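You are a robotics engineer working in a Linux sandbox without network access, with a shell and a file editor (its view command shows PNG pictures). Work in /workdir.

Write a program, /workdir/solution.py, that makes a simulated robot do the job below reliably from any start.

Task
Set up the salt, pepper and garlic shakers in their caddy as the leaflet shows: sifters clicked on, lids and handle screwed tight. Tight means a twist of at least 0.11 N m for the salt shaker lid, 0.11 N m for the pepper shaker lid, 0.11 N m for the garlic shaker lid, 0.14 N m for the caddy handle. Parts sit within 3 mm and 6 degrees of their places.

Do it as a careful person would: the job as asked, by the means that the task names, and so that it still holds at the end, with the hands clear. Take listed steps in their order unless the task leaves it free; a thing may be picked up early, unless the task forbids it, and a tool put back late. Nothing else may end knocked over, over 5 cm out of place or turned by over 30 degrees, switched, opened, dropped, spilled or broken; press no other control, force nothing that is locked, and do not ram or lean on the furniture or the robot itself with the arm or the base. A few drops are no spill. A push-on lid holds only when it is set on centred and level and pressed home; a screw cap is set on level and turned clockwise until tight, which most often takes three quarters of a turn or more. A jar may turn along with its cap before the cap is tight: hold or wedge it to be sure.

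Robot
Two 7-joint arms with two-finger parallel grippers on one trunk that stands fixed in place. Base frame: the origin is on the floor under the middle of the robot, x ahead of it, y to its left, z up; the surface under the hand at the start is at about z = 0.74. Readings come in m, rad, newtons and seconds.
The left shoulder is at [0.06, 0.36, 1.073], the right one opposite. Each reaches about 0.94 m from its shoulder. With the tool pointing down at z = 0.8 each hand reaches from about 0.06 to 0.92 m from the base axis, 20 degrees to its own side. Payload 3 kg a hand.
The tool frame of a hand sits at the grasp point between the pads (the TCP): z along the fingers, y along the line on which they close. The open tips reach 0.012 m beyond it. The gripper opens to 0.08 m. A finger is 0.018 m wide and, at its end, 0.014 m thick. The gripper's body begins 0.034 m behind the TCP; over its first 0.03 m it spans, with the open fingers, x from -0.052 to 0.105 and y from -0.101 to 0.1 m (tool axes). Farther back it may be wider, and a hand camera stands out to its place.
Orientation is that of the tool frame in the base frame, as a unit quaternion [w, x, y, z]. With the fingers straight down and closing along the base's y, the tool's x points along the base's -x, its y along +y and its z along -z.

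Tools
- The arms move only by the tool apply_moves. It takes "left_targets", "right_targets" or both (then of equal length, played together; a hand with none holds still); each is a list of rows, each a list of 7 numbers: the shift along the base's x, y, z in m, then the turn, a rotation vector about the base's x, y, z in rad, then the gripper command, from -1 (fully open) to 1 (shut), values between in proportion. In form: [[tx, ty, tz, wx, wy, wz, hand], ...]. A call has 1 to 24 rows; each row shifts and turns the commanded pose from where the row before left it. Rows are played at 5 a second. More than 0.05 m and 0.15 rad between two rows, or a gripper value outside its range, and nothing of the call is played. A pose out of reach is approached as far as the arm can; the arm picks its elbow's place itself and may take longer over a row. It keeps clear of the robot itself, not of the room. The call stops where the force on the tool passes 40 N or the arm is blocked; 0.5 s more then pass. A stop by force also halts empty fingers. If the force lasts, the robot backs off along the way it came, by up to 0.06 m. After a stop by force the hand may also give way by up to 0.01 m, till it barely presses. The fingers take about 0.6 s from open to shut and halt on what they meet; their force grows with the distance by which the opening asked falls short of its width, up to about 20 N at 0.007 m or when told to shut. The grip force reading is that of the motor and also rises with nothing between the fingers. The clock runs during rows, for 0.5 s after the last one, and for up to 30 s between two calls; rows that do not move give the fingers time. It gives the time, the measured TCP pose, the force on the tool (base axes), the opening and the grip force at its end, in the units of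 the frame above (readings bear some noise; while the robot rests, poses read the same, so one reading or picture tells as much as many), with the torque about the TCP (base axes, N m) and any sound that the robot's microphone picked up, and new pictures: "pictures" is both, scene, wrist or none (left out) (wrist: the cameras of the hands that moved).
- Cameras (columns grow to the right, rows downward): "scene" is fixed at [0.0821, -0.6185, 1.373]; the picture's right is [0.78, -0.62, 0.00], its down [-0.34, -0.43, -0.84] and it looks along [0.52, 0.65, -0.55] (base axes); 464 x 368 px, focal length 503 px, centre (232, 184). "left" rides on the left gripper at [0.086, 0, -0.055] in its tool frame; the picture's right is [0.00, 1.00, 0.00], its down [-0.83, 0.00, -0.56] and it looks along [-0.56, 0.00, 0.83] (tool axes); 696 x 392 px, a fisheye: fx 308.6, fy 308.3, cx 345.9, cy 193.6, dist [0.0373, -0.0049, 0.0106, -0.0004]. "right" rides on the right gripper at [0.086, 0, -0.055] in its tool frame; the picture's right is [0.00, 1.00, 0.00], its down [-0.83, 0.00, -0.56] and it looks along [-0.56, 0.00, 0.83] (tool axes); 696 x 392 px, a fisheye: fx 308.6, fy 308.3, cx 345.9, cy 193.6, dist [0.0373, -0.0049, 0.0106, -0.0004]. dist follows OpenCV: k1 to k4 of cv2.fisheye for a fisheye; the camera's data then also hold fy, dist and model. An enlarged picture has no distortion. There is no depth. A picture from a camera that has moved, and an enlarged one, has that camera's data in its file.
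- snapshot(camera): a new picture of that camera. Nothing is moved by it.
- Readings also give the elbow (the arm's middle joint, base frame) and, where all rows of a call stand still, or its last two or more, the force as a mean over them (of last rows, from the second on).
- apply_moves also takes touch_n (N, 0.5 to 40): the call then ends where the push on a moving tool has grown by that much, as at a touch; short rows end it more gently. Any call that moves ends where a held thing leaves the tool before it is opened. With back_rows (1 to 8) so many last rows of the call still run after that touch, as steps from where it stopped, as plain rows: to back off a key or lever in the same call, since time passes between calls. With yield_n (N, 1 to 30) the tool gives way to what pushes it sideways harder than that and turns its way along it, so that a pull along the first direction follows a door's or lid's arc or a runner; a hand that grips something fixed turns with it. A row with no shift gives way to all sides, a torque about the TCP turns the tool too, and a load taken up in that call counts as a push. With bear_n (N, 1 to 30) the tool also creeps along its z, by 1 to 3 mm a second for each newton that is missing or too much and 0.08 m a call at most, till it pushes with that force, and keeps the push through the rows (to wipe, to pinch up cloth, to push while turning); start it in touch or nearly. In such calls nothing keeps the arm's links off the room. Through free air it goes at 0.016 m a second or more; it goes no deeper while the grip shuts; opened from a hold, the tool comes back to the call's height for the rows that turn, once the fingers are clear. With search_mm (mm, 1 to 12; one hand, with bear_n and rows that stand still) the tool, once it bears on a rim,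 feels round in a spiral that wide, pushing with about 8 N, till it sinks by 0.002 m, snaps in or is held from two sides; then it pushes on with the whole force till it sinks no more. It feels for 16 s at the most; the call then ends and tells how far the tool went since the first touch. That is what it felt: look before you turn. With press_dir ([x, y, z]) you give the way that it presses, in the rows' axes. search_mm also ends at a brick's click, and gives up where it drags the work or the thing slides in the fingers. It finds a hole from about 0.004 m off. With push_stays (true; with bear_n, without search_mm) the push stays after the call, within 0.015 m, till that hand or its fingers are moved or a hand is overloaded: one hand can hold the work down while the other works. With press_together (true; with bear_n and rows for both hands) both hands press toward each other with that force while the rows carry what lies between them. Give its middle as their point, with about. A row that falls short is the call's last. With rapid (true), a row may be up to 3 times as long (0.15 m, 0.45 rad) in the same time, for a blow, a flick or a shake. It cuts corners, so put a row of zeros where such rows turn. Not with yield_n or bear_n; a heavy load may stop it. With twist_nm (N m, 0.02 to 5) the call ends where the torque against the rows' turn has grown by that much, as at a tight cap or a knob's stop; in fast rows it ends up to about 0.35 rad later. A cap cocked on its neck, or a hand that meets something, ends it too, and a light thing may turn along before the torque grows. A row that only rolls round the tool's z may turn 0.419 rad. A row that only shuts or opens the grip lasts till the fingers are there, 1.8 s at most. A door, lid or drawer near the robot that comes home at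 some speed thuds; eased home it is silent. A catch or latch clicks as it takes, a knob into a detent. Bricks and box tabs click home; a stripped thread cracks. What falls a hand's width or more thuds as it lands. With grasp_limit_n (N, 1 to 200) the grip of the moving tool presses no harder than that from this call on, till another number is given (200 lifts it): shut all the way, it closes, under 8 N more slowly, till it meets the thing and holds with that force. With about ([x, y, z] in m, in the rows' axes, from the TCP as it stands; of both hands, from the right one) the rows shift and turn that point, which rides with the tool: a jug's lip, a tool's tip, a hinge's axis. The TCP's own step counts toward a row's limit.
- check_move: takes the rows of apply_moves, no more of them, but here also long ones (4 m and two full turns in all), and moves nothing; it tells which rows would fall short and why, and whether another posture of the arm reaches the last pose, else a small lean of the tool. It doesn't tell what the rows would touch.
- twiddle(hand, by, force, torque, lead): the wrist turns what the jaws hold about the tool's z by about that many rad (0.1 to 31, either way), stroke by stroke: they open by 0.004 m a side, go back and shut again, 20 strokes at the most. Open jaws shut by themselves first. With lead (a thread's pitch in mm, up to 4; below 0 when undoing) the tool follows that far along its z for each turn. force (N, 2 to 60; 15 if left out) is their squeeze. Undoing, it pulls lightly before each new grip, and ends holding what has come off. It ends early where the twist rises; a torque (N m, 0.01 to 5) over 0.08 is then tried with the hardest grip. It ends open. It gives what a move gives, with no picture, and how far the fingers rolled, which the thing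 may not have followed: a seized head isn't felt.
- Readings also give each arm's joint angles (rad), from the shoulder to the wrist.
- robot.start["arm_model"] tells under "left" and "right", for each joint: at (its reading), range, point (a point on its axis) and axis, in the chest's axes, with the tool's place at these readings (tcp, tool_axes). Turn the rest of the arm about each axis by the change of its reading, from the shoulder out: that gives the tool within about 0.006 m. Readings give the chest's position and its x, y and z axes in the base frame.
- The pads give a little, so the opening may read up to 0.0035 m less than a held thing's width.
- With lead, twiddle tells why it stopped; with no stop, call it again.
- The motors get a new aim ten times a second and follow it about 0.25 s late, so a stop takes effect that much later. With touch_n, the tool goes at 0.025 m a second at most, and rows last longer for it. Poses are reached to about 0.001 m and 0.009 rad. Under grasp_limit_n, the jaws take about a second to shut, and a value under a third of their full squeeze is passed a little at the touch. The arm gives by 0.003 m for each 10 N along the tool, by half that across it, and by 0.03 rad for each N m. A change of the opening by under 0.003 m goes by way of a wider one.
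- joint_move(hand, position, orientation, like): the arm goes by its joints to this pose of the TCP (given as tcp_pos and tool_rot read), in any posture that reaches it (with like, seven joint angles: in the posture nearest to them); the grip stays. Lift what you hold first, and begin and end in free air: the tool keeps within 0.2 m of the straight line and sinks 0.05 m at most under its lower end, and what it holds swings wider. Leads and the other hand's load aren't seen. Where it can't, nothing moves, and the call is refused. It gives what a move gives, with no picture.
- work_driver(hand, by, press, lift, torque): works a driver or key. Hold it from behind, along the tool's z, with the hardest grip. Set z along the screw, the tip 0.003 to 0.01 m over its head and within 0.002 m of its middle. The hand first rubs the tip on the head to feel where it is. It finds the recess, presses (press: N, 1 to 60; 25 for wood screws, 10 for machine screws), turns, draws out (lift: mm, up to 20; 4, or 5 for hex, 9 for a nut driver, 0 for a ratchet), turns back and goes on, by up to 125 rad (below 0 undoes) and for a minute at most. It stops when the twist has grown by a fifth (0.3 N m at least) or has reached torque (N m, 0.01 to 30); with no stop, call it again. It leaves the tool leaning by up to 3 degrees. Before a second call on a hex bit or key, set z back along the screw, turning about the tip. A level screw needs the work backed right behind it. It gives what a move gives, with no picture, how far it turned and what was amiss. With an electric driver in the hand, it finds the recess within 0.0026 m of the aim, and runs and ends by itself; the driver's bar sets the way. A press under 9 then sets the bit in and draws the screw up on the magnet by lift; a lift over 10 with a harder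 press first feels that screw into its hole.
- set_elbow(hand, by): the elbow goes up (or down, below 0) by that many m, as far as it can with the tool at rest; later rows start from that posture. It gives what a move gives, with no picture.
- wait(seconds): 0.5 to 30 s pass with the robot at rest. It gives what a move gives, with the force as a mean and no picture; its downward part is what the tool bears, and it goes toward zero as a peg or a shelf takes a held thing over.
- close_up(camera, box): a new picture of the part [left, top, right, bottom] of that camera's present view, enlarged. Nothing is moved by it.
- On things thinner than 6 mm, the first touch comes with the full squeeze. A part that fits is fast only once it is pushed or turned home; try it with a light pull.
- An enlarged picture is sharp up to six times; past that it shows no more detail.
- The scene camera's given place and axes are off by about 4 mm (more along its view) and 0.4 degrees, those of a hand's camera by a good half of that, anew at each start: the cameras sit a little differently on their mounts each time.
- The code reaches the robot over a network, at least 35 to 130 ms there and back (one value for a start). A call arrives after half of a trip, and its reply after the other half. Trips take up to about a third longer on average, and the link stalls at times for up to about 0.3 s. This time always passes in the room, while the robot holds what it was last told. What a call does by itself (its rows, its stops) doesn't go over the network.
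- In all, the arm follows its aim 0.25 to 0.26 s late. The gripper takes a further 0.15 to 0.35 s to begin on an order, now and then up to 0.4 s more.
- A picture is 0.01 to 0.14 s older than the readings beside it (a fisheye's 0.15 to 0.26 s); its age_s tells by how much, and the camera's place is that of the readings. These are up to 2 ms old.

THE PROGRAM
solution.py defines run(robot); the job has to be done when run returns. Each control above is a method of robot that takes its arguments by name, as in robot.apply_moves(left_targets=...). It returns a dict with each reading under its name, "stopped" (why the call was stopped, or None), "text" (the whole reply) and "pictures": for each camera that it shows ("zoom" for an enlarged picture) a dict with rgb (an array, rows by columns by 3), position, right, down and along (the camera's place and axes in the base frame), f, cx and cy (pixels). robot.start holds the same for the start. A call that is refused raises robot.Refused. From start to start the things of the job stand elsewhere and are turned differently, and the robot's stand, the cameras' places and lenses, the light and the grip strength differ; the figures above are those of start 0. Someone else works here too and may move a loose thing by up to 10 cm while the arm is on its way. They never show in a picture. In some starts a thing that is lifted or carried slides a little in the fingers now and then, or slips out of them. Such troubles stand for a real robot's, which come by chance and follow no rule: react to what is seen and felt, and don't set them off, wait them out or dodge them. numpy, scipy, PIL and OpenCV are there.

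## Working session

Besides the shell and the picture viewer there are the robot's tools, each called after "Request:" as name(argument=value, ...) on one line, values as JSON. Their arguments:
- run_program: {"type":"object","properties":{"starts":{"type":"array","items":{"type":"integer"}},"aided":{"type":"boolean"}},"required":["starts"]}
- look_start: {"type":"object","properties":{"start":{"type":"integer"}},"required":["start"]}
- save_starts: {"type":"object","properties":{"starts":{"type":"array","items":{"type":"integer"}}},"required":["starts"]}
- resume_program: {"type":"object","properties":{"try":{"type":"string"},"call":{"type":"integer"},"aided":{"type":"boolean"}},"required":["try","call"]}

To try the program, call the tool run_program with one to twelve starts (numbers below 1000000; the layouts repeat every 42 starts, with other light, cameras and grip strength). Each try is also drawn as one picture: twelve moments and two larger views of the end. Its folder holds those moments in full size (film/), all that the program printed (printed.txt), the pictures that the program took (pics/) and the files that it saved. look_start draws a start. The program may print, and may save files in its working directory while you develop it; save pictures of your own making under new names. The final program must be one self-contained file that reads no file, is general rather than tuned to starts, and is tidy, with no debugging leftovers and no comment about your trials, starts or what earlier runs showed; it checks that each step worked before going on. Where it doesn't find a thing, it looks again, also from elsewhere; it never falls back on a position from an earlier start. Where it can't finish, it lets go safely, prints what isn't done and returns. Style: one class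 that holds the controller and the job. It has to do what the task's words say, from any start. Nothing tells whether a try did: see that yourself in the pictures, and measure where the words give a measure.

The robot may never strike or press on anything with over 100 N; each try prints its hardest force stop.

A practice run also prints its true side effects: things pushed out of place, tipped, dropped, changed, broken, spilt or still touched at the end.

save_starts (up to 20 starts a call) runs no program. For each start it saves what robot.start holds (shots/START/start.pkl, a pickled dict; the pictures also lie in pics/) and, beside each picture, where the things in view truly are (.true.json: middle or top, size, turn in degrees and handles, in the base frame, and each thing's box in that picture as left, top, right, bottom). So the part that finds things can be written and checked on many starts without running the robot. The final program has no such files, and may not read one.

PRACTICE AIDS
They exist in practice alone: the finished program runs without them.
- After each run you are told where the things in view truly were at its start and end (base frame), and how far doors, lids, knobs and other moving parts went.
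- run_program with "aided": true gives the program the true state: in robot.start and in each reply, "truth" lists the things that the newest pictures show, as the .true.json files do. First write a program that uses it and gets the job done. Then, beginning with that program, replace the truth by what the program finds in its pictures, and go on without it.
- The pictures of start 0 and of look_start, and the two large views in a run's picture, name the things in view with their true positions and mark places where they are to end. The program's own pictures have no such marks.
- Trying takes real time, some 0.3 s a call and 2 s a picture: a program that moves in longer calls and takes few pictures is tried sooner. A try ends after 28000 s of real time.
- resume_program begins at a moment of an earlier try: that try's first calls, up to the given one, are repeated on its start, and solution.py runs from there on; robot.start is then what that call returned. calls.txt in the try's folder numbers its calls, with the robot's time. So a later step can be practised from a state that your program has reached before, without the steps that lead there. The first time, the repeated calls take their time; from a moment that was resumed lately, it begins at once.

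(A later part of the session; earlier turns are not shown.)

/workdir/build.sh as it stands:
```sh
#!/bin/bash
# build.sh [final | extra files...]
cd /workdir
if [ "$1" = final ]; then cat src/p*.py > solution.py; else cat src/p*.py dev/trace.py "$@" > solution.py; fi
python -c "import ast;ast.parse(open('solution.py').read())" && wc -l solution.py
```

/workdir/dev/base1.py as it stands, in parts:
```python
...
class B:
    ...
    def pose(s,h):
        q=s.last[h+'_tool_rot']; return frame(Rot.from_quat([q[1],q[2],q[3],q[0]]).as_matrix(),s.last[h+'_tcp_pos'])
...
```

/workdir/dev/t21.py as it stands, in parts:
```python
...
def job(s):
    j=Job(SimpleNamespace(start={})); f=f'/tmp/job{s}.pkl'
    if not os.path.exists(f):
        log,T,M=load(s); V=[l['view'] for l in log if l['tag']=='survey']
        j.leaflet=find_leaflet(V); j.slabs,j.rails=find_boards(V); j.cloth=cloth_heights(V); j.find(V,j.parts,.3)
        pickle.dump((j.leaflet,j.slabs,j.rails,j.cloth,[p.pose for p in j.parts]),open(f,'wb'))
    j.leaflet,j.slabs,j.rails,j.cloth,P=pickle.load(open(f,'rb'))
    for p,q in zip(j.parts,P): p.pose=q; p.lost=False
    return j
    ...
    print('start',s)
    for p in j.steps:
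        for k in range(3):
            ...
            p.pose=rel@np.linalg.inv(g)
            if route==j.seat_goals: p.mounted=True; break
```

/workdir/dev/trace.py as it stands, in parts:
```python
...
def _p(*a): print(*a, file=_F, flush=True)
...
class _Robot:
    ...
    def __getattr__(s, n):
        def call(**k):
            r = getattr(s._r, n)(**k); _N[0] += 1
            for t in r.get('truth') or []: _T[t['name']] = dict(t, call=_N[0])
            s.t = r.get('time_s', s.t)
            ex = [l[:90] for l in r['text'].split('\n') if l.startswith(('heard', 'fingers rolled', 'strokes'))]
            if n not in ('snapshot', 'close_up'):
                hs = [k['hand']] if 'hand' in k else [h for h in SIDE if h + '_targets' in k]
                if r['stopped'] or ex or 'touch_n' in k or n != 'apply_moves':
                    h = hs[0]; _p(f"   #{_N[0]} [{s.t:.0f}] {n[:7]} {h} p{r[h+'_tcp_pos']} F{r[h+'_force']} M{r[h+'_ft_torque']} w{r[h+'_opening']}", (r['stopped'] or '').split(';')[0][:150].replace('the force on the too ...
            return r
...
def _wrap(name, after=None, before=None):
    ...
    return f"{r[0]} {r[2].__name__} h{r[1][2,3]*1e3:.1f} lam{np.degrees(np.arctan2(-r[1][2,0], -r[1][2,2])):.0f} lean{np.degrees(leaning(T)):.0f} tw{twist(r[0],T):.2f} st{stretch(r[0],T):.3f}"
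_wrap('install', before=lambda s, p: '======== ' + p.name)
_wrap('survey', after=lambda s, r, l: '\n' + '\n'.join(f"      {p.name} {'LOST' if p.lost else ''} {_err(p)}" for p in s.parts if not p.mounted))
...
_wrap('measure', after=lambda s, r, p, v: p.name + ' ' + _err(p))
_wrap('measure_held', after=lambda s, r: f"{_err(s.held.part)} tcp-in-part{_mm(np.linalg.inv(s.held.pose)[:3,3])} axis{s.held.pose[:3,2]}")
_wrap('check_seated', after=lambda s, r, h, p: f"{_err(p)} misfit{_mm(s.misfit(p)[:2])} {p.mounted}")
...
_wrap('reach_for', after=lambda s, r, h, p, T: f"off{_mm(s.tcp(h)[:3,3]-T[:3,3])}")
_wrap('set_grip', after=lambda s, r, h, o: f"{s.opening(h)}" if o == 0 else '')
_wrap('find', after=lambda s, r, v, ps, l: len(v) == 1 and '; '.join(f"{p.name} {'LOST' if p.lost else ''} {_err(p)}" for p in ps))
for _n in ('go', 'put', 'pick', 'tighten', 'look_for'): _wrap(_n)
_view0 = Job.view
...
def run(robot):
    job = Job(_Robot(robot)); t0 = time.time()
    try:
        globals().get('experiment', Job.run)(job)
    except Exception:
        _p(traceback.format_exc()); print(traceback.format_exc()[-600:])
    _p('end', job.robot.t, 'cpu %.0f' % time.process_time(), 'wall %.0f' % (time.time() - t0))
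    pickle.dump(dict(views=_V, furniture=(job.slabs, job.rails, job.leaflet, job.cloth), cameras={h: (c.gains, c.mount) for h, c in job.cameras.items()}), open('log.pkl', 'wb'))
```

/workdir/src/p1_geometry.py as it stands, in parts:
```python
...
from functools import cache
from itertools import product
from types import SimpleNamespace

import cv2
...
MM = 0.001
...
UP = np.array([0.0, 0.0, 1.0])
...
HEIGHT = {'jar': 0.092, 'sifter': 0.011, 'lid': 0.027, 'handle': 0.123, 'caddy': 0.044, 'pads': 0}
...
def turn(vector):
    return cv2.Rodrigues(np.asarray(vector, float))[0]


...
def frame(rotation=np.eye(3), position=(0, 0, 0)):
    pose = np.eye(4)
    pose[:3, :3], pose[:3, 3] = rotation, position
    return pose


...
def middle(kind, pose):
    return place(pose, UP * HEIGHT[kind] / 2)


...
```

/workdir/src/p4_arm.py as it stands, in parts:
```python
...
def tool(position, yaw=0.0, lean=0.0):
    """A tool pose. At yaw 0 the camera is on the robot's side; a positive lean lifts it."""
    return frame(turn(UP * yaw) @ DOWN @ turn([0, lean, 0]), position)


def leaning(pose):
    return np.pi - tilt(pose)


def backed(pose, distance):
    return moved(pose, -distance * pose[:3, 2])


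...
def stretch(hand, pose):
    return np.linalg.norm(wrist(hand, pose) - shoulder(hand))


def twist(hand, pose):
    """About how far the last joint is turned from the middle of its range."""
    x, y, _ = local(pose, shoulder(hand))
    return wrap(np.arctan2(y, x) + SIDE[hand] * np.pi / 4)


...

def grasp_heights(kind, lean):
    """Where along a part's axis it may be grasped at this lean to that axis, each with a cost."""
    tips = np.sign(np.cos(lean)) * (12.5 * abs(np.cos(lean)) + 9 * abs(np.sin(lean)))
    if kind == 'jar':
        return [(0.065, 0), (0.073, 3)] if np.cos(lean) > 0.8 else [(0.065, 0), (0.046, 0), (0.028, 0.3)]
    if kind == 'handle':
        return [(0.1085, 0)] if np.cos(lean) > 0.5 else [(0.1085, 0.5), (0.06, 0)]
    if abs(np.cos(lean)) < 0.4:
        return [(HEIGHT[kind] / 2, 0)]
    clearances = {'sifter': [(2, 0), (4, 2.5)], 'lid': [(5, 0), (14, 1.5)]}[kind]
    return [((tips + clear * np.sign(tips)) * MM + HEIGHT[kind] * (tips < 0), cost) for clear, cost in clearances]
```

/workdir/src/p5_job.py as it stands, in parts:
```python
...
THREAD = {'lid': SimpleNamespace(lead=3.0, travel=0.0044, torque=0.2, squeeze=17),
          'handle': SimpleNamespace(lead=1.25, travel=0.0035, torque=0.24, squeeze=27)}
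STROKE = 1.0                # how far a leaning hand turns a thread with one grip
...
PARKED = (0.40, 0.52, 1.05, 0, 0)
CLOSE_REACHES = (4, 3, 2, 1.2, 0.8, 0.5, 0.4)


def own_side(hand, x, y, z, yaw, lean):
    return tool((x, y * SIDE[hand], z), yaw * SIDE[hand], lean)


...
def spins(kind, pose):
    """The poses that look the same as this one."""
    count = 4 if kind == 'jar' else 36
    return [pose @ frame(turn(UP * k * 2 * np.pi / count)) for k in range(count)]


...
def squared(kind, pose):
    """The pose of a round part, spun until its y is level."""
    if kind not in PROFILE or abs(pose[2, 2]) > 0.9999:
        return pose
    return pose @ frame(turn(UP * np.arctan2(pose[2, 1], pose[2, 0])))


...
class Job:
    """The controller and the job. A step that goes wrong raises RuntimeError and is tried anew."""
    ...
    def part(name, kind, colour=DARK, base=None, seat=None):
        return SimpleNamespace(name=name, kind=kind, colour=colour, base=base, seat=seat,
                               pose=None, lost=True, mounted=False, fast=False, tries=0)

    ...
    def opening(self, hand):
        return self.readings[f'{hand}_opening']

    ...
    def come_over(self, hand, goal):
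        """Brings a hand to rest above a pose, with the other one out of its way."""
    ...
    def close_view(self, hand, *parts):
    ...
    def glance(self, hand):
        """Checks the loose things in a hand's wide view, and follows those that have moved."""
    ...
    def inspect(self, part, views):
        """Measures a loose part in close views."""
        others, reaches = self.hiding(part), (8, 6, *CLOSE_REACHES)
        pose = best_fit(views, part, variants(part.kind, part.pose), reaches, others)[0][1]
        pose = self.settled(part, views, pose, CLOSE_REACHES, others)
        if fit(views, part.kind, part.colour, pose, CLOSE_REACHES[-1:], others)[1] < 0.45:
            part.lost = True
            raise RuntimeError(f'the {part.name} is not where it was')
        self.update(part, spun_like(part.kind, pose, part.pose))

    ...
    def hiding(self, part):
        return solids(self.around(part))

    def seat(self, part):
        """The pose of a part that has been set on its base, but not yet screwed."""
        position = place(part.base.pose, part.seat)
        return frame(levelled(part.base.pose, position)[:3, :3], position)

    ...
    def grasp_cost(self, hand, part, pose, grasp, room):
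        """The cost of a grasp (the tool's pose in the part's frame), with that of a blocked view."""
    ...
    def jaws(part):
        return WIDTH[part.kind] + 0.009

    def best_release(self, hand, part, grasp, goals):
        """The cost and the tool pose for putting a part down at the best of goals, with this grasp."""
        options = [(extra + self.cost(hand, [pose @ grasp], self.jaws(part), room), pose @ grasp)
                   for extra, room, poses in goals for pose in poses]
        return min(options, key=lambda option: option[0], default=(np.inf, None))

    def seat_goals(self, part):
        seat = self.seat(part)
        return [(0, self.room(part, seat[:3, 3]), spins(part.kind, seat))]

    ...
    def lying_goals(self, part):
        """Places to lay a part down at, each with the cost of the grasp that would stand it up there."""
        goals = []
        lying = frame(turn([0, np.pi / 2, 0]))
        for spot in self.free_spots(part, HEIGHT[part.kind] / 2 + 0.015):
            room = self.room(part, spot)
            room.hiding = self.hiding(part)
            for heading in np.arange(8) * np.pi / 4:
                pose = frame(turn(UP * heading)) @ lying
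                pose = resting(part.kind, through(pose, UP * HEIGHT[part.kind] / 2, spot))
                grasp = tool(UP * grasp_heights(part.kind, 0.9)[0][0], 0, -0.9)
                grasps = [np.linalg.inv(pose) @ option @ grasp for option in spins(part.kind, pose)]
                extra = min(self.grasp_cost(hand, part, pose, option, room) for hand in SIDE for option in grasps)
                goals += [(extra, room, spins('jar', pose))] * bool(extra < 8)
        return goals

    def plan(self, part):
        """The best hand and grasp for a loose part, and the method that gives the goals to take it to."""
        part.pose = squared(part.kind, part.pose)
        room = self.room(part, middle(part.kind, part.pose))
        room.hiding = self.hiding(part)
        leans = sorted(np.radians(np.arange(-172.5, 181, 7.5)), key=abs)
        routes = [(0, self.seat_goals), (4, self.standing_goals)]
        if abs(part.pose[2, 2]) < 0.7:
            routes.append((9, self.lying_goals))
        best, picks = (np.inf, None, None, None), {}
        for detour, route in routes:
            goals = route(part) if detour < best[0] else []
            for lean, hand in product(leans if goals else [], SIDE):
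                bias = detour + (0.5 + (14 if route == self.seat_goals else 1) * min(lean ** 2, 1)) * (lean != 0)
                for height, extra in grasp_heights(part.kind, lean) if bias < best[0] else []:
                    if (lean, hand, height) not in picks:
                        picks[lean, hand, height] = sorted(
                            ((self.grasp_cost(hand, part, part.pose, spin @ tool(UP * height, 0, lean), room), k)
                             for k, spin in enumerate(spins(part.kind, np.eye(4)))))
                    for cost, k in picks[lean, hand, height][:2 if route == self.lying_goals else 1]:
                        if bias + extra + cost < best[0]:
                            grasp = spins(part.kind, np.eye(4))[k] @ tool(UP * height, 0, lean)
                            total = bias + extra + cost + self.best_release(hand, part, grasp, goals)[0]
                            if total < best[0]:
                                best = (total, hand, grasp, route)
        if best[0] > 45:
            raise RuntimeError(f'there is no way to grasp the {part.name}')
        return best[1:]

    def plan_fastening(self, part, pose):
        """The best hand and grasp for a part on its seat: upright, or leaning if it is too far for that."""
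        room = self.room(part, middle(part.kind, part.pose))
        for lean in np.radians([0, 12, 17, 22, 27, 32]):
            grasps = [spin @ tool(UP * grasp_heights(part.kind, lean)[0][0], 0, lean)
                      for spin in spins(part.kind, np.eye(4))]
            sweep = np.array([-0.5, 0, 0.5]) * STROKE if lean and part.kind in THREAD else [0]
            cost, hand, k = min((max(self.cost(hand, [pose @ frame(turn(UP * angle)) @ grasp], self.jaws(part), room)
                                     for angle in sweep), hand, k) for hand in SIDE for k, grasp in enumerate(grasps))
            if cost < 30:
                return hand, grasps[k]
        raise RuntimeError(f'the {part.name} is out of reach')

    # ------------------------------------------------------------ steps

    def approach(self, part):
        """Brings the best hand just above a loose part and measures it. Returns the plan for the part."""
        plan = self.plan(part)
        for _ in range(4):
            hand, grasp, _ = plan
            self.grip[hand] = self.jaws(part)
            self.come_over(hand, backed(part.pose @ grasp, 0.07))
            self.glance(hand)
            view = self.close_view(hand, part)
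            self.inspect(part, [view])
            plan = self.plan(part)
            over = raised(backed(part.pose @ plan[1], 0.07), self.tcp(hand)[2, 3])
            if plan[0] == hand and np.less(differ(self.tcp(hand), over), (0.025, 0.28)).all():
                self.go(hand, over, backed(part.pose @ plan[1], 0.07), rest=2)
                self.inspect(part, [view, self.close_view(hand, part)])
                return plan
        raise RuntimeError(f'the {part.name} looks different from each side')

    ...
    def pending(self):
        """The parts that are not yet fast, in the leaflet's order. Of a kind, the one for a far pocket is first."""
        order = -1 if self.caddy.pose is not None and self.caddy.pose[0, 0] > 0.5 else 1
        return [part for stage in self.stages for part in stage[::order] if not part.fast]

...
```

```bash
cd /workdir && python - <<'E'
p='src/p5_job.py'; s=open(p).read()
def rep(a,b,n=1):
    global s
    assert s.count(a)==n,(a,s.count(a)); s=s.replace(a,b)
rep("""        plan = self.plan(part)
        for _ in range(4):
            hand, grasp, _ = plan
            self.grip[hand] = self.jaws(part)
            self.come_over(hand, backed(part.pose @ grasp, 0.07))
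            self.glance(hand)
            view = self.close_view(hand, part)
            self.inspect(part, [view])
            plan""","""        plan, views = self.plan(part), []
        for _ in range(4):
            hand, grasp, _ = plan
            self.grip[hand] = self.jaws(part)
            self.come_over(hand, backed(part.pose @ grasp, 0.07))
            before = middle(part.kind, part.pose)
            self.glance(hand)
            views.append(self.close_view(hand, part))
            self.inspect(part, views[-1:])
            if np.linalg.norm(middle(part.kind, part.pose) - before) > 0.005:
                del views[:-1]
            elif views[1:]:
                self.inspect(part, views)
            plan""")
rep("self.inspect(part, [view, self.close_view(hand, part)])","self.inspect(part, [*views, self.close_view(hand, part)])")
rep("CLOSE_REACHES[-1:], others)[1] < 0.45","CLOSE_REACHES[-1:], others)[1] < 0.5")
open(p,'w').write(s)
p='dev/trace.py'; s=open(p).read()
rep("""            for t in r.get('truth') or []: _T[t['name']] = dict(t, call=_N[0])
""","""            for t in r.get('truth') or []:
                o = _T.get(t['name']); j = _J[0]
                if o and 'centre' in o and np.linalg.norm(np.subtract(o['centre'], t['centre'])) > .006 and j and getattr(j, 'cur', '') != t['name']:
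                    _p(f"** #{_N[0]} moved {t['name']} {o['centre']} -> {t['centre']} tilt {o.get('tilt')}->{t.get('tilt')} (last seen #{o.get('call')})")
                _T[t['name']] = dict(t, call=_N[0])
""")
rep("_wrap('install', before=lambda s, p: '======== ' + p.name)","_wrap('advance', before=lambda s, p: setattr(s, 'cur', p.name) or '======== ' + p.name)")
rep("""_wrap('measure_held', after=lambda s, r: f"{_err""","""_wrap('plan_fastening', after=lambda s, r, p, P: f"{r[0]} lean{np.degrees(leaning(P@r[1])):.0f} tw{twist(r[0],P@r[1]):.2f} st{stretch(r[0],P@r[1]):.3f}")
_wrap('measure_held', after=lambda s, r: f"{r} {_err""")
rep("""_wrap('set_grip', after=lambda s, r, h, o: f"{s.opening(h)}" if o == 0 else '')""","""_wrap('set_grip', after=lambda s, r, h, o, *a: f"{s.opening(h)}")
_wrap('fasten', after=lambda s, r, p: f"fast {p.fast}")""")
rep("('go', 'put', 'pick', 'tighten', 'look_for')","('go', 'put', 'pick', 'approach', 'look_for', 'note', 'put_back')")
rep("if r['stopped'] or ex or 'touch_n' in k or","if r['stopped'] or ex or 'touch_n' in k or 'twist_nm' in k or")
rep("job = Job(_Robot(robot)); t0","job = _J[0] = Job(_Robot(robot)); t0")
rep("""    _p('end',""","""    _p('truth', {n: (t['centre'], t.get('tilt'), t.get('yaw')) for n, t in _T.items() if any(w in n for w in ('salt', 'pepper', 'garlic', 'caddy'))})
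    _p('end',""")
open(p,'w').write(s)
p='dev/t21.py'; s=open(p).read()
rep("j=Job(SimpleNamespace(start={}));","j=Job(SimpleNamespace(start={'left_tool_rot':[0,0,1,0],'right_tool_rot':[0,0,1,0],'left_tcp_pos':[.5,.3,1],'right_tcp_pos':[.5,-.3,1]}));")
rep("    for p in j.steps:","    for p in j.pending():")
rep("            if route==j.seat_goals: p.mounted=True; break","""            if route==j.seat_goals:
                p.mounted=True
                if p.kind!='jar':
                    h,g=j.plan_fastening(p,j.seat(p)); Tt=j.seat(p)@g
                    if leaning(Tt)>.01: print('   fasten',p.name,h,np.degrees(leaning(Tt)).round(),twist(h,Tt).round(2),stretch(h,Tt).round(3))
                break""")
open(p,'w').write(s)
E
./build.sh; cd dev; (OMP_NUM_THREADS=1 python t21.py 34 35 11 16 10 25 > /tmp/a.txt 2>&1 & OMP_NUM_THREADS=1 python t21.py 0 2 19 23 30 41 > /tmp/b.txt 2>&1; wait); cat /tmp/a.txt /tmp/b.txt
```

```text
1607 solution.py
start 34
  garlic shaker      t 90 left  lying_goals    h46 lam  90 lean  0 st0.529 pick 1.2 put 2.1 lean  0 at[ 0.42 -0.1 ] 2.3s
  garlic shaker      t 90 left  standing_goals h65 lam  45 lean 45 st0.559 pick 1.8 put 1.4 lean 45 at[ 0.42 -0.1 ] 0.6s
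  garlic shaker      t  0 left  seat_goals     h65 lam  15 lean 15 st0.455 pick 1.4 put 2.0 lean 15 at[0.8219 0.0258] 0.3s
  garlic sifter      t  0 right standing_goals h16 lam  -0 lean  0 st0.698 pick 4.5 put 0.9 lean  0 at[0.44 0.02] 3.5s
  garlic sifter      t  0 left  seat_goals     h16 lam  15 lean 15 st0.402 pick 2.0 put 2.9 lean 15 at[0.8219 0.0258] 3.9s
   fasten garlic sifter left 12.0 -1.96 0.707
  garlic shaker lid  t  0 right standing_goals h18 lam  -0 lean  0 st0.519 pick 0.8 put 0.8 lean  0 at[0.42 0.02] 3.3s
  garlic shaker lid  t  0 left  standing_goals h18 lam  -0 lean  0 st0.421 pick 0.9 put 0.7 lean  0 at[0.48 0.14] 4.3s
  garlic shaker lid  t  0 left  standing_goals h18 lam  -0 lean  0 st0.401 pick 0.8 put 0.7 lean  0 at[0.48 0.14] 3.8s
start 35
  garlic shaker      t  0 left  standing_goals h65 lam  -0 lean  0 st0.586 pick 0.8 put 0.5 lean  0 at[0.5  0.14] 0.5s
  garlic shaker      t  0 left  standing_goals h65 lam  -0 lean  0 st0.409 pick 0.8 put 0.5 lean  0 at[0.5  0.14] 0.6s
  garlic shaker      t  0 left  standing_goals h65 lam  -0 lean  0 st0.409 pick 0.8 put 0.5 lean  0 at[0.5  0.14] 0.6s
  salt shaker        t 90 left  lying_goals    h46 lam -98 lean  8 st0.619 pick 1.2 put 2.0 lean  8 at[ 0.48 -0.02] 1.1s
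  salt shaker        t 90 left  standing_goals h65 lam  45 lean 45 st0.419 pick 1.8 put 1.4 lean 45 at[ 0.52 -0.24] 0.8s
  garlic sifter      t  0 left  seat_goals     h14 lam  -0 lean  0 st0.600 pick 3.0 put 1.8 lean  0 at[0.5  0.14] 2.6s
  pepper sifter      t  0 right seat_goals     h16 lam   7 lean  8 st0.713 pick 11.9 put 2.4 lean  8 at[ 0.7607 -0.0194] 1.3s
  salt sifter        t 30 right seat_goals     h17 lam  38 lean 13 st0.610 pick 4.5 put 2.7 lean 37 at[ 0.6887 -0.019 ] 2.6s
  garlic shaker lid  t  0 right seat_goals     h19 lam   7 lean  8 st0.708 pick 2.7 put 2.5 lean  7 at[0.5  0.14] 1.6s
start 11
  salt shaker lid    t  0 right seat_goals     h28 lam -15 lean 15 st0.698 pick 3.3 put 2.5 lean 15 at[0.6433 0.1286] 2.7s
  pepper shaker lid  t  0 right standing_goals h29 lam -38 lean 38 st0.712 pick 27.9 put 1.3 lean 38 at[0.44 0.22] 0.8s
start 16
  garlic shaker      t 14 left  seat_goals     h65 lam  15 lean  1 st0.684 pick 1.7 put 1.0 lean 15 at[0.6663 0.1069] 0.1s
  salt sifter        t  0 left  seat_goals     h16 lam  -7 lean  8 st0.697 pick 3.1 put 2.3 lean  8 at[ 0.629  -0.0322] 3.1s
  pepper sifter      t  0 left  standing_goals h17 lam -30 lean 30 st0.712 pick 9.2 put 2.1 lean 30 at[0.4  0.04] 1.2s
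  garlic sifter      t  0 right seat_goals     h14 lam  -0 lean  0 st0.699 pick 2.5 put 2.4 lean  0 at[0.6663 0.1069] 1.6s
  salt shaker lid    t  0 right standing_goals h29 lam -45 lean 45 st0.711 pick 5.5 put 1.4 lean 45 at[0.4  0.04] 0.9s
  pepper shaker lid  t  0 right seat_goals     h19 lam   7 lean  8 st0.693 pick 1.9 put 2.6 lean  8 at[0.6476 0.0373] 2.7s
start 10
  pepper sifter      t 19 right seat_goals     h18 lam -15 lean  9 st0.655 pick 14.3 put 2.2 lean 15 at[0.5809 0.0806] 1.8s
  caddy handle       t 90 right lying_goals    h60 lam-105 lean 15 st0.509 pick 7.9 put 10.4 lean 15 at[ 0.4211 -0.0589] 2.5s
  caddy handle       t 90 left  standing_goals h108 lam  45 lean 45 st0.536 pick 6.5 put 1.4 lean 45 at[ 0.42 -0.16] 3.6s
start 25
  salt sifter        t  0 right seat_goals     h14 lam  -0 lean  0 st0.705 pick 4.4 put 2.3 lean  0 at[0.6211 0.0971] 2.3s
  pepper shaker lid  t  0 left  seat_goals     h19 lam   7 lean  8 st0.708 pick 3.1 put 2.6 lean  8 at[0.6211 0.0251] 3.5s
  caddy handle       t 89 left  standing_goals h108 lam  45 lean 44 st0.525 pick 15.9 put 1.4 lean 45 at[ 0.42 -0.18] 6.8s
start 0
  pepper shaker      t 92 left  lying_goals    h28 lam  82 lean  9 st0.539 pick 2.0 put 2.1 lean  8 at[0.5273 0.3727] 0.8s
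  pepper shaker      t 90 left  standing_goals h65 lam  45 lean 45 st0.550 pick 1.8 put 1.4 lean 45 at[ 0.4  -0.28] 0.3s
  garlic shaker      t 90 right standing_goals h65 lam  45 lean 45 st0.507 pick 1.9 put 1.4 lean 45 at[0.42 0.22] 0.7s
  salt sifter        t 26 left  seat_goals     h16 lam -15 lean 11 st0.658 pick 2.7 put 2.2 lean 15 at[0.6198 0.0459] 5.2s
start 2
  salt shaker        t 88 left  lying_goals    h65 lam -82 lean  5 st0.577 pick 8.6 put 2.1 lean  8 at[ 0.361 -0.12 ] 0.6s
  salt shaker        t 90 left  standing_goals h65 lam  45 lean 45 st0.452 pick 1.8 put 1.5 lean 45 at[ 0.38 -0.12] 0.5s
  salt sifter        t  2 right seat_goals     h14 lam  -0 lean  2 st0.541 pick 3.7 put 2.2 lean  0 at[0.6236 0.0717] 3.9s
  pepper sifter      t  0 right seat_goals     h14 lam  -0 lean  0 st0.694 pick 3.6 put 2.1 lean  0 at[ 0.6251 -0.0003] 3.3s
  pepper shaker lid  t  0 right seat_goals     h18 lam  -0 lean  0 st0.673 pick 2.1 put 2.5 lean  0 at[ 0.6251 -0.0003] 1.9s
  garlic shaker lid  t  0 left  seat_goals     h19 lam   7 lean  8 st0.696 pick 2.2 put 2.8 lean  8 at[ 0.6267 -0.0722] 2.3s
start 19
  pepper shaker      t 90 left  lying_goals    h28 lam-105 lean 15 st0.525 pick 1.2 put 2.1 lean 15 at[ 0.398 -0.1  ] 0.8s
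  pepper shaker      t 90 left  standing_goals h65 lam  45 lean 45 st0.435 pick 1.8 put 1.4 lean 45 at[ 0.38 -0.1 ] 0.5s
  salt sifter        t  0 left  seat_goals     h14 lam  -0 lean  0 st0.682 pick 7.3 put 1.9 lean  0 at[0.7127 0.1363] 2.0s
  garlic sifter      t  0 right seat_goals     h16 lam   7 lean  7 st0.712 pick 8.4 put 2.1 lean  8 at[0.5688 0.1391] 2.0s
start 23
  salt sifter        t  1 right seat_goals     h16 lam  -0 lean  1 st0.669 pick 3.0 put 2.3 lean  0 at[0.6764 0.0581] 2.1s
  pepper sifter      t  0 right seat_goals     h14 lam  -0 lean  0 st0.678 pick 2.8 put 2.9 lean  0 at[0.677 0.13 ] 3.4s
  garlic sifter      t  4 left  seat_goals     h18 lam  -7 lean  4 st0.438 pick 2.5 put 2.1 lean  7 at[0.6776 0.202 ] 5.8s
  pepper shaker lid  t  4 right seat_goals     h18 lam  -0 lean  4 st0.590 pick 1.4 put 3.3 lean  0 at[0.677 0.13 ] 3.1s
start 30
  pepper shaker      t 90 left  lying_goals    h46 lam -98 lean  7 st0.500 pick 1.0 put 1.9 lean  8 at[0.46 0.12] 1.5s
  pepper shaker      t 90 right standing_goals h65 lam  45 lean 45 st0.485 pick 1.8 put 1.4 lean 45 at[0.38 0.18] 1.0s
  salt sifter        t  2 right seat_goals     h16 lam  -0 lean  2 st0.536 pick 2.0 put 3.0 lean  0 at[0.6218 0.1968] 3.7s
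  garlic sifter      t  2 right seat_goals     h16 lam  -0 lean  2 st0.542 pick 2.6 put 2.1 lean  0 at[0.6219 0.0528] 4.2s
  salt shaker lid    t  3 left  seat_goals     h18 lam  -0 lean  3 st0.683 pick 2.2 put 2.5 lean  0 at[0.6218 0.1968] 2.5s
start 41
  pepper sifter      t  0 left  seat_goals     h17 lam -23 lean 22 st0.714 pick 8.8 put 2.9 lean 22 at[ 0.7163 -0.0159] 1.3s
  garlic shaker lid  t  0 right seat_goals     h18 lam  -0 lean  0 st0.649 pick 1.5 put 3.2 lean  0 at[0.7256 0.0555] 1.7s
  caddy handle       t 90 right lying_goals    h60 lam -90 lean  0 st0.505 pick 1.6 put 8.1 lean  0 at[ 0.4815 -0.06  ] 3.6s
  caddy handle       t 90 left  standing_goals h108 lam  45 lean 45 st0.437 pick 6.5 put 1.4 lean 45 at[0.54 0.02] 5.8s
```

```bash
cd /workdir && python - <<'E'
p='src/p4_arm.py'; s=open(p).read()
def rep(a,b,n=1):
    global s
    assert s.count(a)==n,(a,s.count(a)); s=s.replace(a,b)
s=s[:s.index('def grasp_heights')]+'''def grasps(kind, lean):
    """The tool's poses in a part's frame for a grasp at this lean to the part's axis, each with a cost."""
    at = lambda height, back=0: backed(tool(UP * height * MM, 0, lean), back * MM)
    along = np.cos(lean)
    if kind == 'jar':
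        return [(at(65), 0), (at(73), 3)] if along > 0.8 else [(at(65), 0), (at(46), 0), (at(28), 0.3)]
    if kind == 'handle':
        return [(at(108.5), 0)] if along > 0.85 else [(at(107, 4), 0.5 * (along < 0.5)), (at(62, 2), 6 * (along > 0.5))]
    if abs(along) < 0.4:
        return [(at(HEIGHT[kind] / MM / 2), 0)]
    tips = 12.5 * abs(along) + 9 * abs(np.sin(lean))
    clearances = {'sifter': [(2, 0), (4, 2.5)], 'lid': [(5, 0), (14, 1.5)]}[kind]
    return [(at(tips + clear if along > 0 else HEIGHT[kind] / MM - tips - clear), cost) for clear, cost in clearances]
'''
open(p,'w').write(s)
p='src/p5_job.py'; s=open(p).read()
rep("""                grasp = tool(UP * grasp_heights(part.kind, 0.9)[0][0], 0, -0.9)
                grasps = [np.linalg.inv(pose) @ option @ grasp for option in spins(part.kind, pose)]
                extra = min(self.grasp_cost(hand, part, pose, option, room) for hand in SIDE for option in grasps)
""","""                extra = min(self.grasp_cost(hand, part, option, grasps(part.kind, 0.8)[0][0], room)
                            for hand in SIDE for option in spins('jar', pose))
""")
i=s.index("    def plan(self, part):"); k=s.index("    def plan_fastening")
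s=s[:i]+'''    def plan(self, part):
        """The best hand and grasp for a loose part, and the method that gives the goals to take it to."""
        part.pose = squared(part.kind, part.pose)
        room = self.room(part, middle(part.kind, part.pose))
        room.hiding = self.hiding(part)
        leans = sorted(np.radians(np.arange(-172.5, 181, 7.5)), key=abs)
        askew = lambda lean, weight: (0.5 + weight * min(lean ** 2, 1)) * (lean != 0)
        seats = self.seat_goals(part)
        seating = min(askew(lean, 14) + self.best_release(hand, part, grasps(part.kind, lean)[0][0], seats)[0]
                      for lean in leans[:7] for hand in SIDE)
        routes = [(0, 14, self.seat_goals), (seating + 2.5, 1, self.standing_goals)]
        if abs(part.pose[2, 2]) < 0.7:
            routes.append((seating + 7, 1, self.lying_goals))

        @cache
        def picks(hand, lean):
            options = [sorted(((extra + self.grasp_cost(hand, part, part.pose, spin @ grasp, room), spin @ grasp)
                               for spin in spins(part.kind, np.eye(4))), key=first)
                       for grasp, extra in grasps(part.kind, lean)]
            return [option[0] for option in options]

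        best = (50, None, None, None)
        for detour, weight, route in routes:
            goals = route(part) if detour < best[0] else []
            for lean, hand in product(leans if goals else [], SIDE):
                bias = detour + askew(lean, weight)
                for cost, grasp in picks(hand, lean) if bias < best[0] else []:
                    if bias + cost < best[0]:
                        cost += bias + self.best_release(hand, part, grasp, goals)[0]
                        best = min(best, (cost, hand, grasp, route), key=first)
        if best[1] is None:
            raise RuntimeError(f'there is no way to grasp the {part.name}')
        return best[1:]

'''+s[k:]
rep("""            grasps = [spin @ tool(UP * grasp_heights(part.kind, lean)[0][0], 0, lean)
                      for spin in spins(part.kind, np.eye(4))]
            sweep = np.array([-0.5, 0, 0.5]) * STROKE if lean and part.kind in THREAD else [0]
            cost, hand, k = min((max(self.cost(hand, [pose @ frame(turn(UP * angle)) @ grasp], self.jaws(part), room)
                                     for angle in sweep), hand, k) for hand in SIDE for k, grasp in enumerate(grasps))
            if cost < 30:
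                return hand, grasps[k]
""","""            sweep = np.array([-0.5, 0, 0.5]) * STROKE if lean and part.kind in THREAD else [0]
            worst = lambda hand, grasp: max(
                self.cost(hand, [pose @ frame(turn(UP * angle)) @ grasp], self.jaws(part), room) for angle in sweep)
            options = [spin @ grasps(part.kind, lean)[0][0] for spin in spins(part.kind, np.eye(4))]
            cost, hand, grasp = min(((worst(hand, grasp), hand, grasp) for hand in SIDE for grasp in options), key=first)
            if cost < 30:
                return hand, grasp
""")
rep("key=lambda option: option[0], default","key=first, default")
rep("def own_side(","first = itemgetter(0)\n\n\ndef own_side(")
s=s.replace("0.5, 0.4)\n\n\nfirst","0.5, 0.4)\nfirst")
open(p,'w').write(s)
p='src/p1_geometry.py'; s=open(p).read()
rep("from itertools import product\n","from itertools import product\nfrom operator import itemgetter\n")
open(p,'w').write(s)
E
./build.sh; cd dev; (OMP_NUM_THREADS=1 python t21.py 34 35 11 16 10 25 > /tmp/a.txt 2>&1 & OMP_NUM_THREADS=1 python t21.py 0 2 19 23 30 41 > /tmp/b.txt 2>&1; wait); cat /tmp/a.txt; grep -v 'seat_goals.*pick [0-4]\.' /tmp/b.txt
```

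```text
1615 solution.py
start 34
  garlic shaker      t 90 left  standing_goals h65 lam  53 lean 38 st0.530 pick 22.0 put 1.8 lean 52 at[ 0.42 -0.1 ] 1.0s
  garlic shaker      t  0 left  seat_goals     h65 lam  15 lean 15 st0.455 pick 1.4 put 2.0 lean 15 at[0.8219 0.0258] 0.3s
  garlic sifter      t  0 right standing_goals h16 lam  -0 lean  0 st0.698 pick 4.5 put 0.9 lean  0 at[0.44 0.02] 3.6s
  garlic sifter      t  0 left  seat_goals     h16 lam  15 lean 15 st0.402 pick 2.0 put 2.9 lean 15 at[0.8219 0.0258] 2.6s
   fasten garlic sifter left 12.0 -1.96 0.707
  garlic shaker lid  t  0 right seat_goals     h20 lam  23 lean 22 st0.461 pick 1.2 put 3.8 lean 22 at[0.8219 0.0258] 2.3s
   fasten garlic shaker lid left 12.0 -2.14 0.705
start 35
  garlic shaker      t  0 left  seat_goals     h73 lam  30 lean 30 st0.507 pick 1.3 put 28.9 lean 30 at[ 0.8327 -0.0197] 0.5s
  salt shaker        t 90 left  standing_goals h65 lam  45 lean 45 st0.654 pick 15.2 put 1.4 lean 45 at[ 0.46 -0.04] 0.8s
  garlic sifter      t  0 right seat_goals     h16 lam  15 lean 15 st0.507 pick 2.1 put 3.6 lean 15 at[ 0.8327 -0.0197] 3.8s
   fasten garlic sifter right 17.0 1.69 0.711
  pepper sifter      t  0 right seat_goals     h16 lam   7 lean  8 st0.713 pick 11.9 put 2.4 lean  8 at[ 0.7607 -0.0194] 1.8s
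  salt sifter        t 30 right seat_goals     h17 lam  38 lean 13 st0.610 pick 4.5 put 2.7 lean 37 at[ 0.6887 -0.019 ] 5.0s
  garlic shaker lid  t  0 right seat_goals     h28 lam  15 lean 15 st0.685 pick 2.1 put 3.4 lean 15 at[ 0.8327 -0.0197] 1.2s
   fasten garlic shaker lid right 22.0 2.06 0.69
start 11
  salt shaker lid    t  0 right seat_goals     h28 lam -15 lean 15 st0.698 pick 3.3 put 2.5 lean 15 at[0.6433 0.1286] 3.9s
  pepper shaker lid  t  0 right standing_goals h29 lam -38 lean 38 st0.712 pick 27.9 put 1.3 lean 38 at[0.44 0.22] 1.2s
start 16
  garlic shaker      t 14 left  seat_goals     h65 lam  15 lean  1 st0.684 pick 1.7 put 1.0 lean 15 at[0.6663 0.1069] 0.2s
  salt sifter        t  0 left  seat_goals     h16 lam  -7 lean  8 st0.697 pick 3.1 put 2.3 lean  8 at[ 0.629  -0.0322] 3.9s
  pepper sifter      t  0 left  seat_goals     h17 lam -30 lean 30 st0.712 pick 9.2 put 2.8 lean 30 at[0.6476 0.0373] 1.9s
  garlic sifter      t  0 right seat_goals     h14 lam  -0 lean  0 st0.699 pick 2.5 put 2.4 lean  0 at[0.6663 0.1069] 2.2s
  salt shaker lid    t  0 right standing_goals h29 lam -45 lean 45 st0.711 pick 5.5 put 1.4 lean 45 at[0.4  0.04] 1.5s
  pepper shaker lid  t  0 right seat_goals     h19 lam   7 lean  8 st0.693 pick 1.9 put 2.6 lean  8 at[0.6476 0.0373] 2.9s
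start 10
  pepper sifter      t 19 right seat_goals     h18 lam -15 lean  9 st0.655 pick 14.3 put 2.2 lean 15 at[0.5809 0.0806] 2.5s
  caddy handle       t 90 right standing_goals h109 lam  53 lean 38 st0.544 pick 35.9 put 1.6 lean 52 at[0.42   0.2568] 2.2s
start 25
  salt sifter        t  0 right seat_goals     h14 lam  -0 lean  0 st0.705 pick 4.4 put 2.3 lean  0 at[0.6211 0.0971] 2.7s
  pepper shaker lid  t  0 left  seat_goals     h19 lam   7 lean  8 st0.708 pick 3.1 put 2.6 lean  8 at[0.6211 0.0251] 3.2s
  caddy handle       t 89 left  standing_goals h109 lam  53 lean 37 st0.526 pick 4.4 put 1.6 lean 52 at[ 0.42   -0.1768] 4.5s
start 0
  pepper shaker      t 92 left  standing_goals h65 lam  53 lean 39 st0.527 pick 32.4 put 1.8 lean 52 at[ 0.4  -0.28] 0.7s
  garlic shaker      t 90 right standing_goals h65 lam  45 lean 45 st0.507 pick 1.9 put 1.4 lean 45 at[0.42 0.22] 0.8s
start 2
  salt shaker        t 88 left  standing_goals h65 lam  53 lean 35 st0.569 pick 24.0 put 1.9 lean 52 at[ 0.38 -0.12] 0.6s
start 19
  pepper shaker      t 90 left  standing_goals h65 lam  53 lean 38 st0.496 pick 13.0 put 1.8 lean 52 at[ 0.38 -0.1 ] 0.6s
  salt sifter        t  0 left  seat_goals     h14 lam  -0 lean  0 st0.682 pick 7.3 put 1.9 lean  0 at[0.7127 0.1363] 2.4s
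  garlic sifter      t  0 right seat_goals     h16 lam   7 lean  7 st0.712 pick 8.4 put 2.1 lean  8 at[0.5688 0.1391] 4.0s
start 23
start 30
  pepper shaker      t 90 left  standing_goals h65 lam  53 lean 38 st0.566 pick 12.8 put 1.9 lean 52 at[0.42 0.02] 0.9s
start 41
  pepper sifter      t  0 left  seat_goals     h17 lam -23 lean 22 st0.714 pick 8.8 put 2.9 lean 22 at[ 0.7163 -0.0159] 1.8s
  caddy handle       t 90 right standing_goals h109 lam  53 lean 38 st0.564 pick 14.1 put 1.6 lean 52 at[0.4584 0.0773] 2.7s
```

```bash
cd /workdir && wc -l src/* && cat src/p1_geometry.py
```

```text
  176 src/p1_geometry.py
  281 src/p2_vision.py
  260 src/p3_survey.py
  101 src/p4_arm.py
  712 src/p5_job.py
 1530 total
"""Sets up the salt, pepper and garlic shakers in their caddy, as the leaflet shows.

The hand cameras find every part by fitting the outline of its shape to the edges in
the pictures. Grasps are chosen on a height map of the table. Lengths are in metres,
except in the tables of shapes, and poses are 4 x 4 matrices in the base frame.
"""
from contextlib import suppress
from functools import cache
from itertools import product
from operator import itemgetter
from types import SimpleNamespace

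import cv2
import numpy as np
from scipy.spatial import ConvexHull
from scipy.spatial.transform import Rotation

MM = 0.001
TABLE = 0.74
BOARD = 0.009
UP = np.array([0.0, 0.0, 1.0])
SIDE = {'left': 1, 'right': -1}
SPICES = ('salt', 'pepper', 'garlic')

# What lies inside an edge: a spice's colour in print, that colour in glossy plastic (add GLOSSY),
# something dark, the handle's wood, its ferrule, or anything at all.
BLUE, RED, GREEN, GLOSSY, DARK, WALNUT, BRASS, ANY = 0, 1, 2, 3, 6, 7, 8, 9
WOOD = (0.19, -0.25)
COLOUR = dict(zip(SPICES, (BLUE, RED, GREEN)))

# Shapes, in mm. A part's frame has its origin in the middle of its base and z along its axis.
# Round parts are given as (height, radius) from the base up.
PROFILE = {
    'sifter': [(0, 17.3), (9.8, 17.45), (11, 16.3)],
    'lid': [(0, 21.65), (24.3, 21.55), (27, 18.8)],
    'handle': [(0, 13.25), (17.7, 13.35), (18, 12.45), (59.3, 8.75), (95, 10.9), (101, 14.85), (116, 14.85),
               (123, 9.9)],
}
HEIGHT = {'jar': 0.092, 'sifter': 0.011, 'lid': 0.027, 'handle': 0.123, 'caddy': 0.044, 'pads': 0}
LABEL = SimpleNamespace(plane=23.3, half=18.0, foot=32.3, band=54.4, top=65.35)
FILLING = SimpleNamespace(radius=13.35, z=89.6)
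# The caddy's x runs from the salt's pocket to the garlic's, its y from the labels to the stud.
POCKET = {spice: np.array([x, -9, 11]) * MM for spice, x in zip(SPICES, (-72, 0, 72))}
STUD = np.array([0, 50.9, 30.5]) * MM
TAG = SimpleNamespace(half=30.0, low=(-65.6, 21.2), high=(-45.2, 37.1))
RIM = SimpleNamespace(z=39.55, back=24.75, end=105.3, pocket=26.45)
STUD_PROFILE = [(0, 3), (13.2, 3)]
# The straight edges of an open finger's dark pad, in the tool frame.
PAD_LINES = np.array([[(9, 49.5, 10.19), (9, 41.5, 10.02)], [(9, 49.36, -4.5), (9, 49.24, 8.5)],
                      [(-8, 48.16, -5), (8, 48.17, -5)], [(-9, 40.5, -4.46), (-9, 47.5, -4.67)]])
# The hand camera's nominal pose in the tool frame.
MOUNT = np.array([[0, -0.82698, -0.56223, 0.0857], [1, 0, 0, 0], [0, -0.56223, 0.82698, -0.0542], [0, 0, 0, 1]])


# ---------------------------------------------------------------- geometry

def unit(v):
    return v / np.maximum(np.linalg.norm(v, axis=-1, keepdims=True), 1e-12)


def wrap(angle):
    return (angle + np.pi) % (2 * np.pi) - np.pi


def turn(vector):
    return cv2.Rodrigues(np.asarray(vector, float))[0]


def turn_vector(matrix):
    return Rotation.from_matrix(matrix).as_rotvec()


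def swing(a, b):
    """The shortest turn, as a vector, from direction a to direction b."""
    normal = np.cross(a, b)
    if np.linalg.norm(normal) < 1e-9:
        normal = np.cross(a, [0.6, 0.8, 0.1]) * 1e-9
    return unit(normal) * np.arctan2(np.linalg.norm(normal), a @ b)


def frame(rotation=np.eye(3), position=(0, 0, 0)):
    pose = np.eye(4)
    pose[:3, :3], pose[:3, 3] = rotation, position
    return pose


def moved(pose, shift):
    return frame(pose[:3, :3], pose[:3, 3] + shift)


def turned(pose, vector, about):
    rotation = turn(vector)
    return frame(rotation @ pose[:3, :3], about + rotation @ (pose[:3, 3] - about))


def place(pose, points):
    return np.asarray(points) @ pose[:3, :3].T + pose[:3, 3]


def local(pose, points):
    return (np.asarray(points) - pose[:3, 3]) @ pose[:3, :3]


def tilt(pose):
    return np.arccos(np.clip(pose[2, 2], -1, 1))


def middle(kind, pose):
    return place(pose, UP * HEIGHT[kind] / 2)


def ring(count):
    angles = np.arange(count) * 2 * np.pi / count
    return np.column_stack([np.cos(angles), np.sin(angles), np.zeros(count)])


def box(xs, ys, zs):
    return np.array(list(product(xs, ys, zs)), float) * MM


def drum(radius, low, high):
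    return np.vstack([ring(12) * radius + UP * z for z in (low, high)]) * MM


def blocks(kind):
    """A part as a few convex blocks, each given by its corners."""
    if kind == 'caddy':
        return [box((-106, 106), (-55, 25), (0, 40)), box((-106, 106), (-69, -55), (0, 30)),
                box((-19, 19), (25, 69), (0, 11)), drum(11, 0, 44) + STUD * [1, 1, 0]]
    if kind == 'jar':
        return [box((-23, 23), (-23, 23), (0, 71)), drum(16, 71, 92)]
    if kind == 'handle':
        return [drum(12, 0, 85), drum(15, 85, 123)]
    return [drum(PROFILE[kind][0][1], 0, HEIGHT[kind] / MM)]


def resting(kind, pose, level=TABLE):
    """The pose, raised or lowered until the part stands on the given level."""
    return moved(pose, UP * (level - place(pose, np.vstack(blocks(kind)))[:, 2].min()))


def gripper_blocks(opening):
    """The two pads, the two upper fingers, and the body with the camera, in the tool frame."""
    w = opening / 2 / MM
    pad = box((-9, 9), (w, w + 14.5), (-9, 12.5))
    finger = box((-11, 11), (w + 2, w + 17), (-38, -9))
    finger[::2, 1] += 10 * MM
    mirror = [1, -1, 1]
    return [pad, pad * mirror, finger, finger * mirror,
            box((-23, 23), (-103, 103), (-120, -34)), box((-53, -23), (-10, 10), (-92, -34)),
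            box((73, 110), (-15, 15), (-88, -44)), box((23, 110), (-15, 15), (-100, -65)),
            box((-47, 47), (-47, 47), (-200, -110))]


def solids(convex):
    """The planes that bound a list of convex blocks, and the row at which each block's begin."""
    far_below = box((0, 1), (0, 1), (-9001, -9000))
    planes = [np.unique(ConvexHull(block).equations.round(6), axis=0) for block in convex or [far_below]]
    return SimpleNamespace(planes=np.vstack(planes), starts=np.cumsum([0] + [len(p) for p in planes[:-1]]))


NOTHING = solids([])


def gaps(others, points):
    """How far each point lies outside each of the solids."""
    return np.maximum.reduceat(points @ others.planes[:, :3].T + others.planes[:, 3], others.starts, -1)


def hidden(others, eye, points):
    """Which points lie behind one of the solids, or within a millimetre of that."""
    near, far = (p @ others.planes[:, :3].T + others.planes[:, 3] - MM for p in (eye, points))
    crossing = near / (near - far + 1e-12)
    enter = np.maximum.reduceat(np.where(near > 0, np.where(far > 0, 1, crossing), 0), others.starts, -1)
    leave = np.minimum.reduceat(np.where((near <= 0) & (far > 0), crossing, 1), others.starts, -1)
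    return (enter < leave).any(-1)
```

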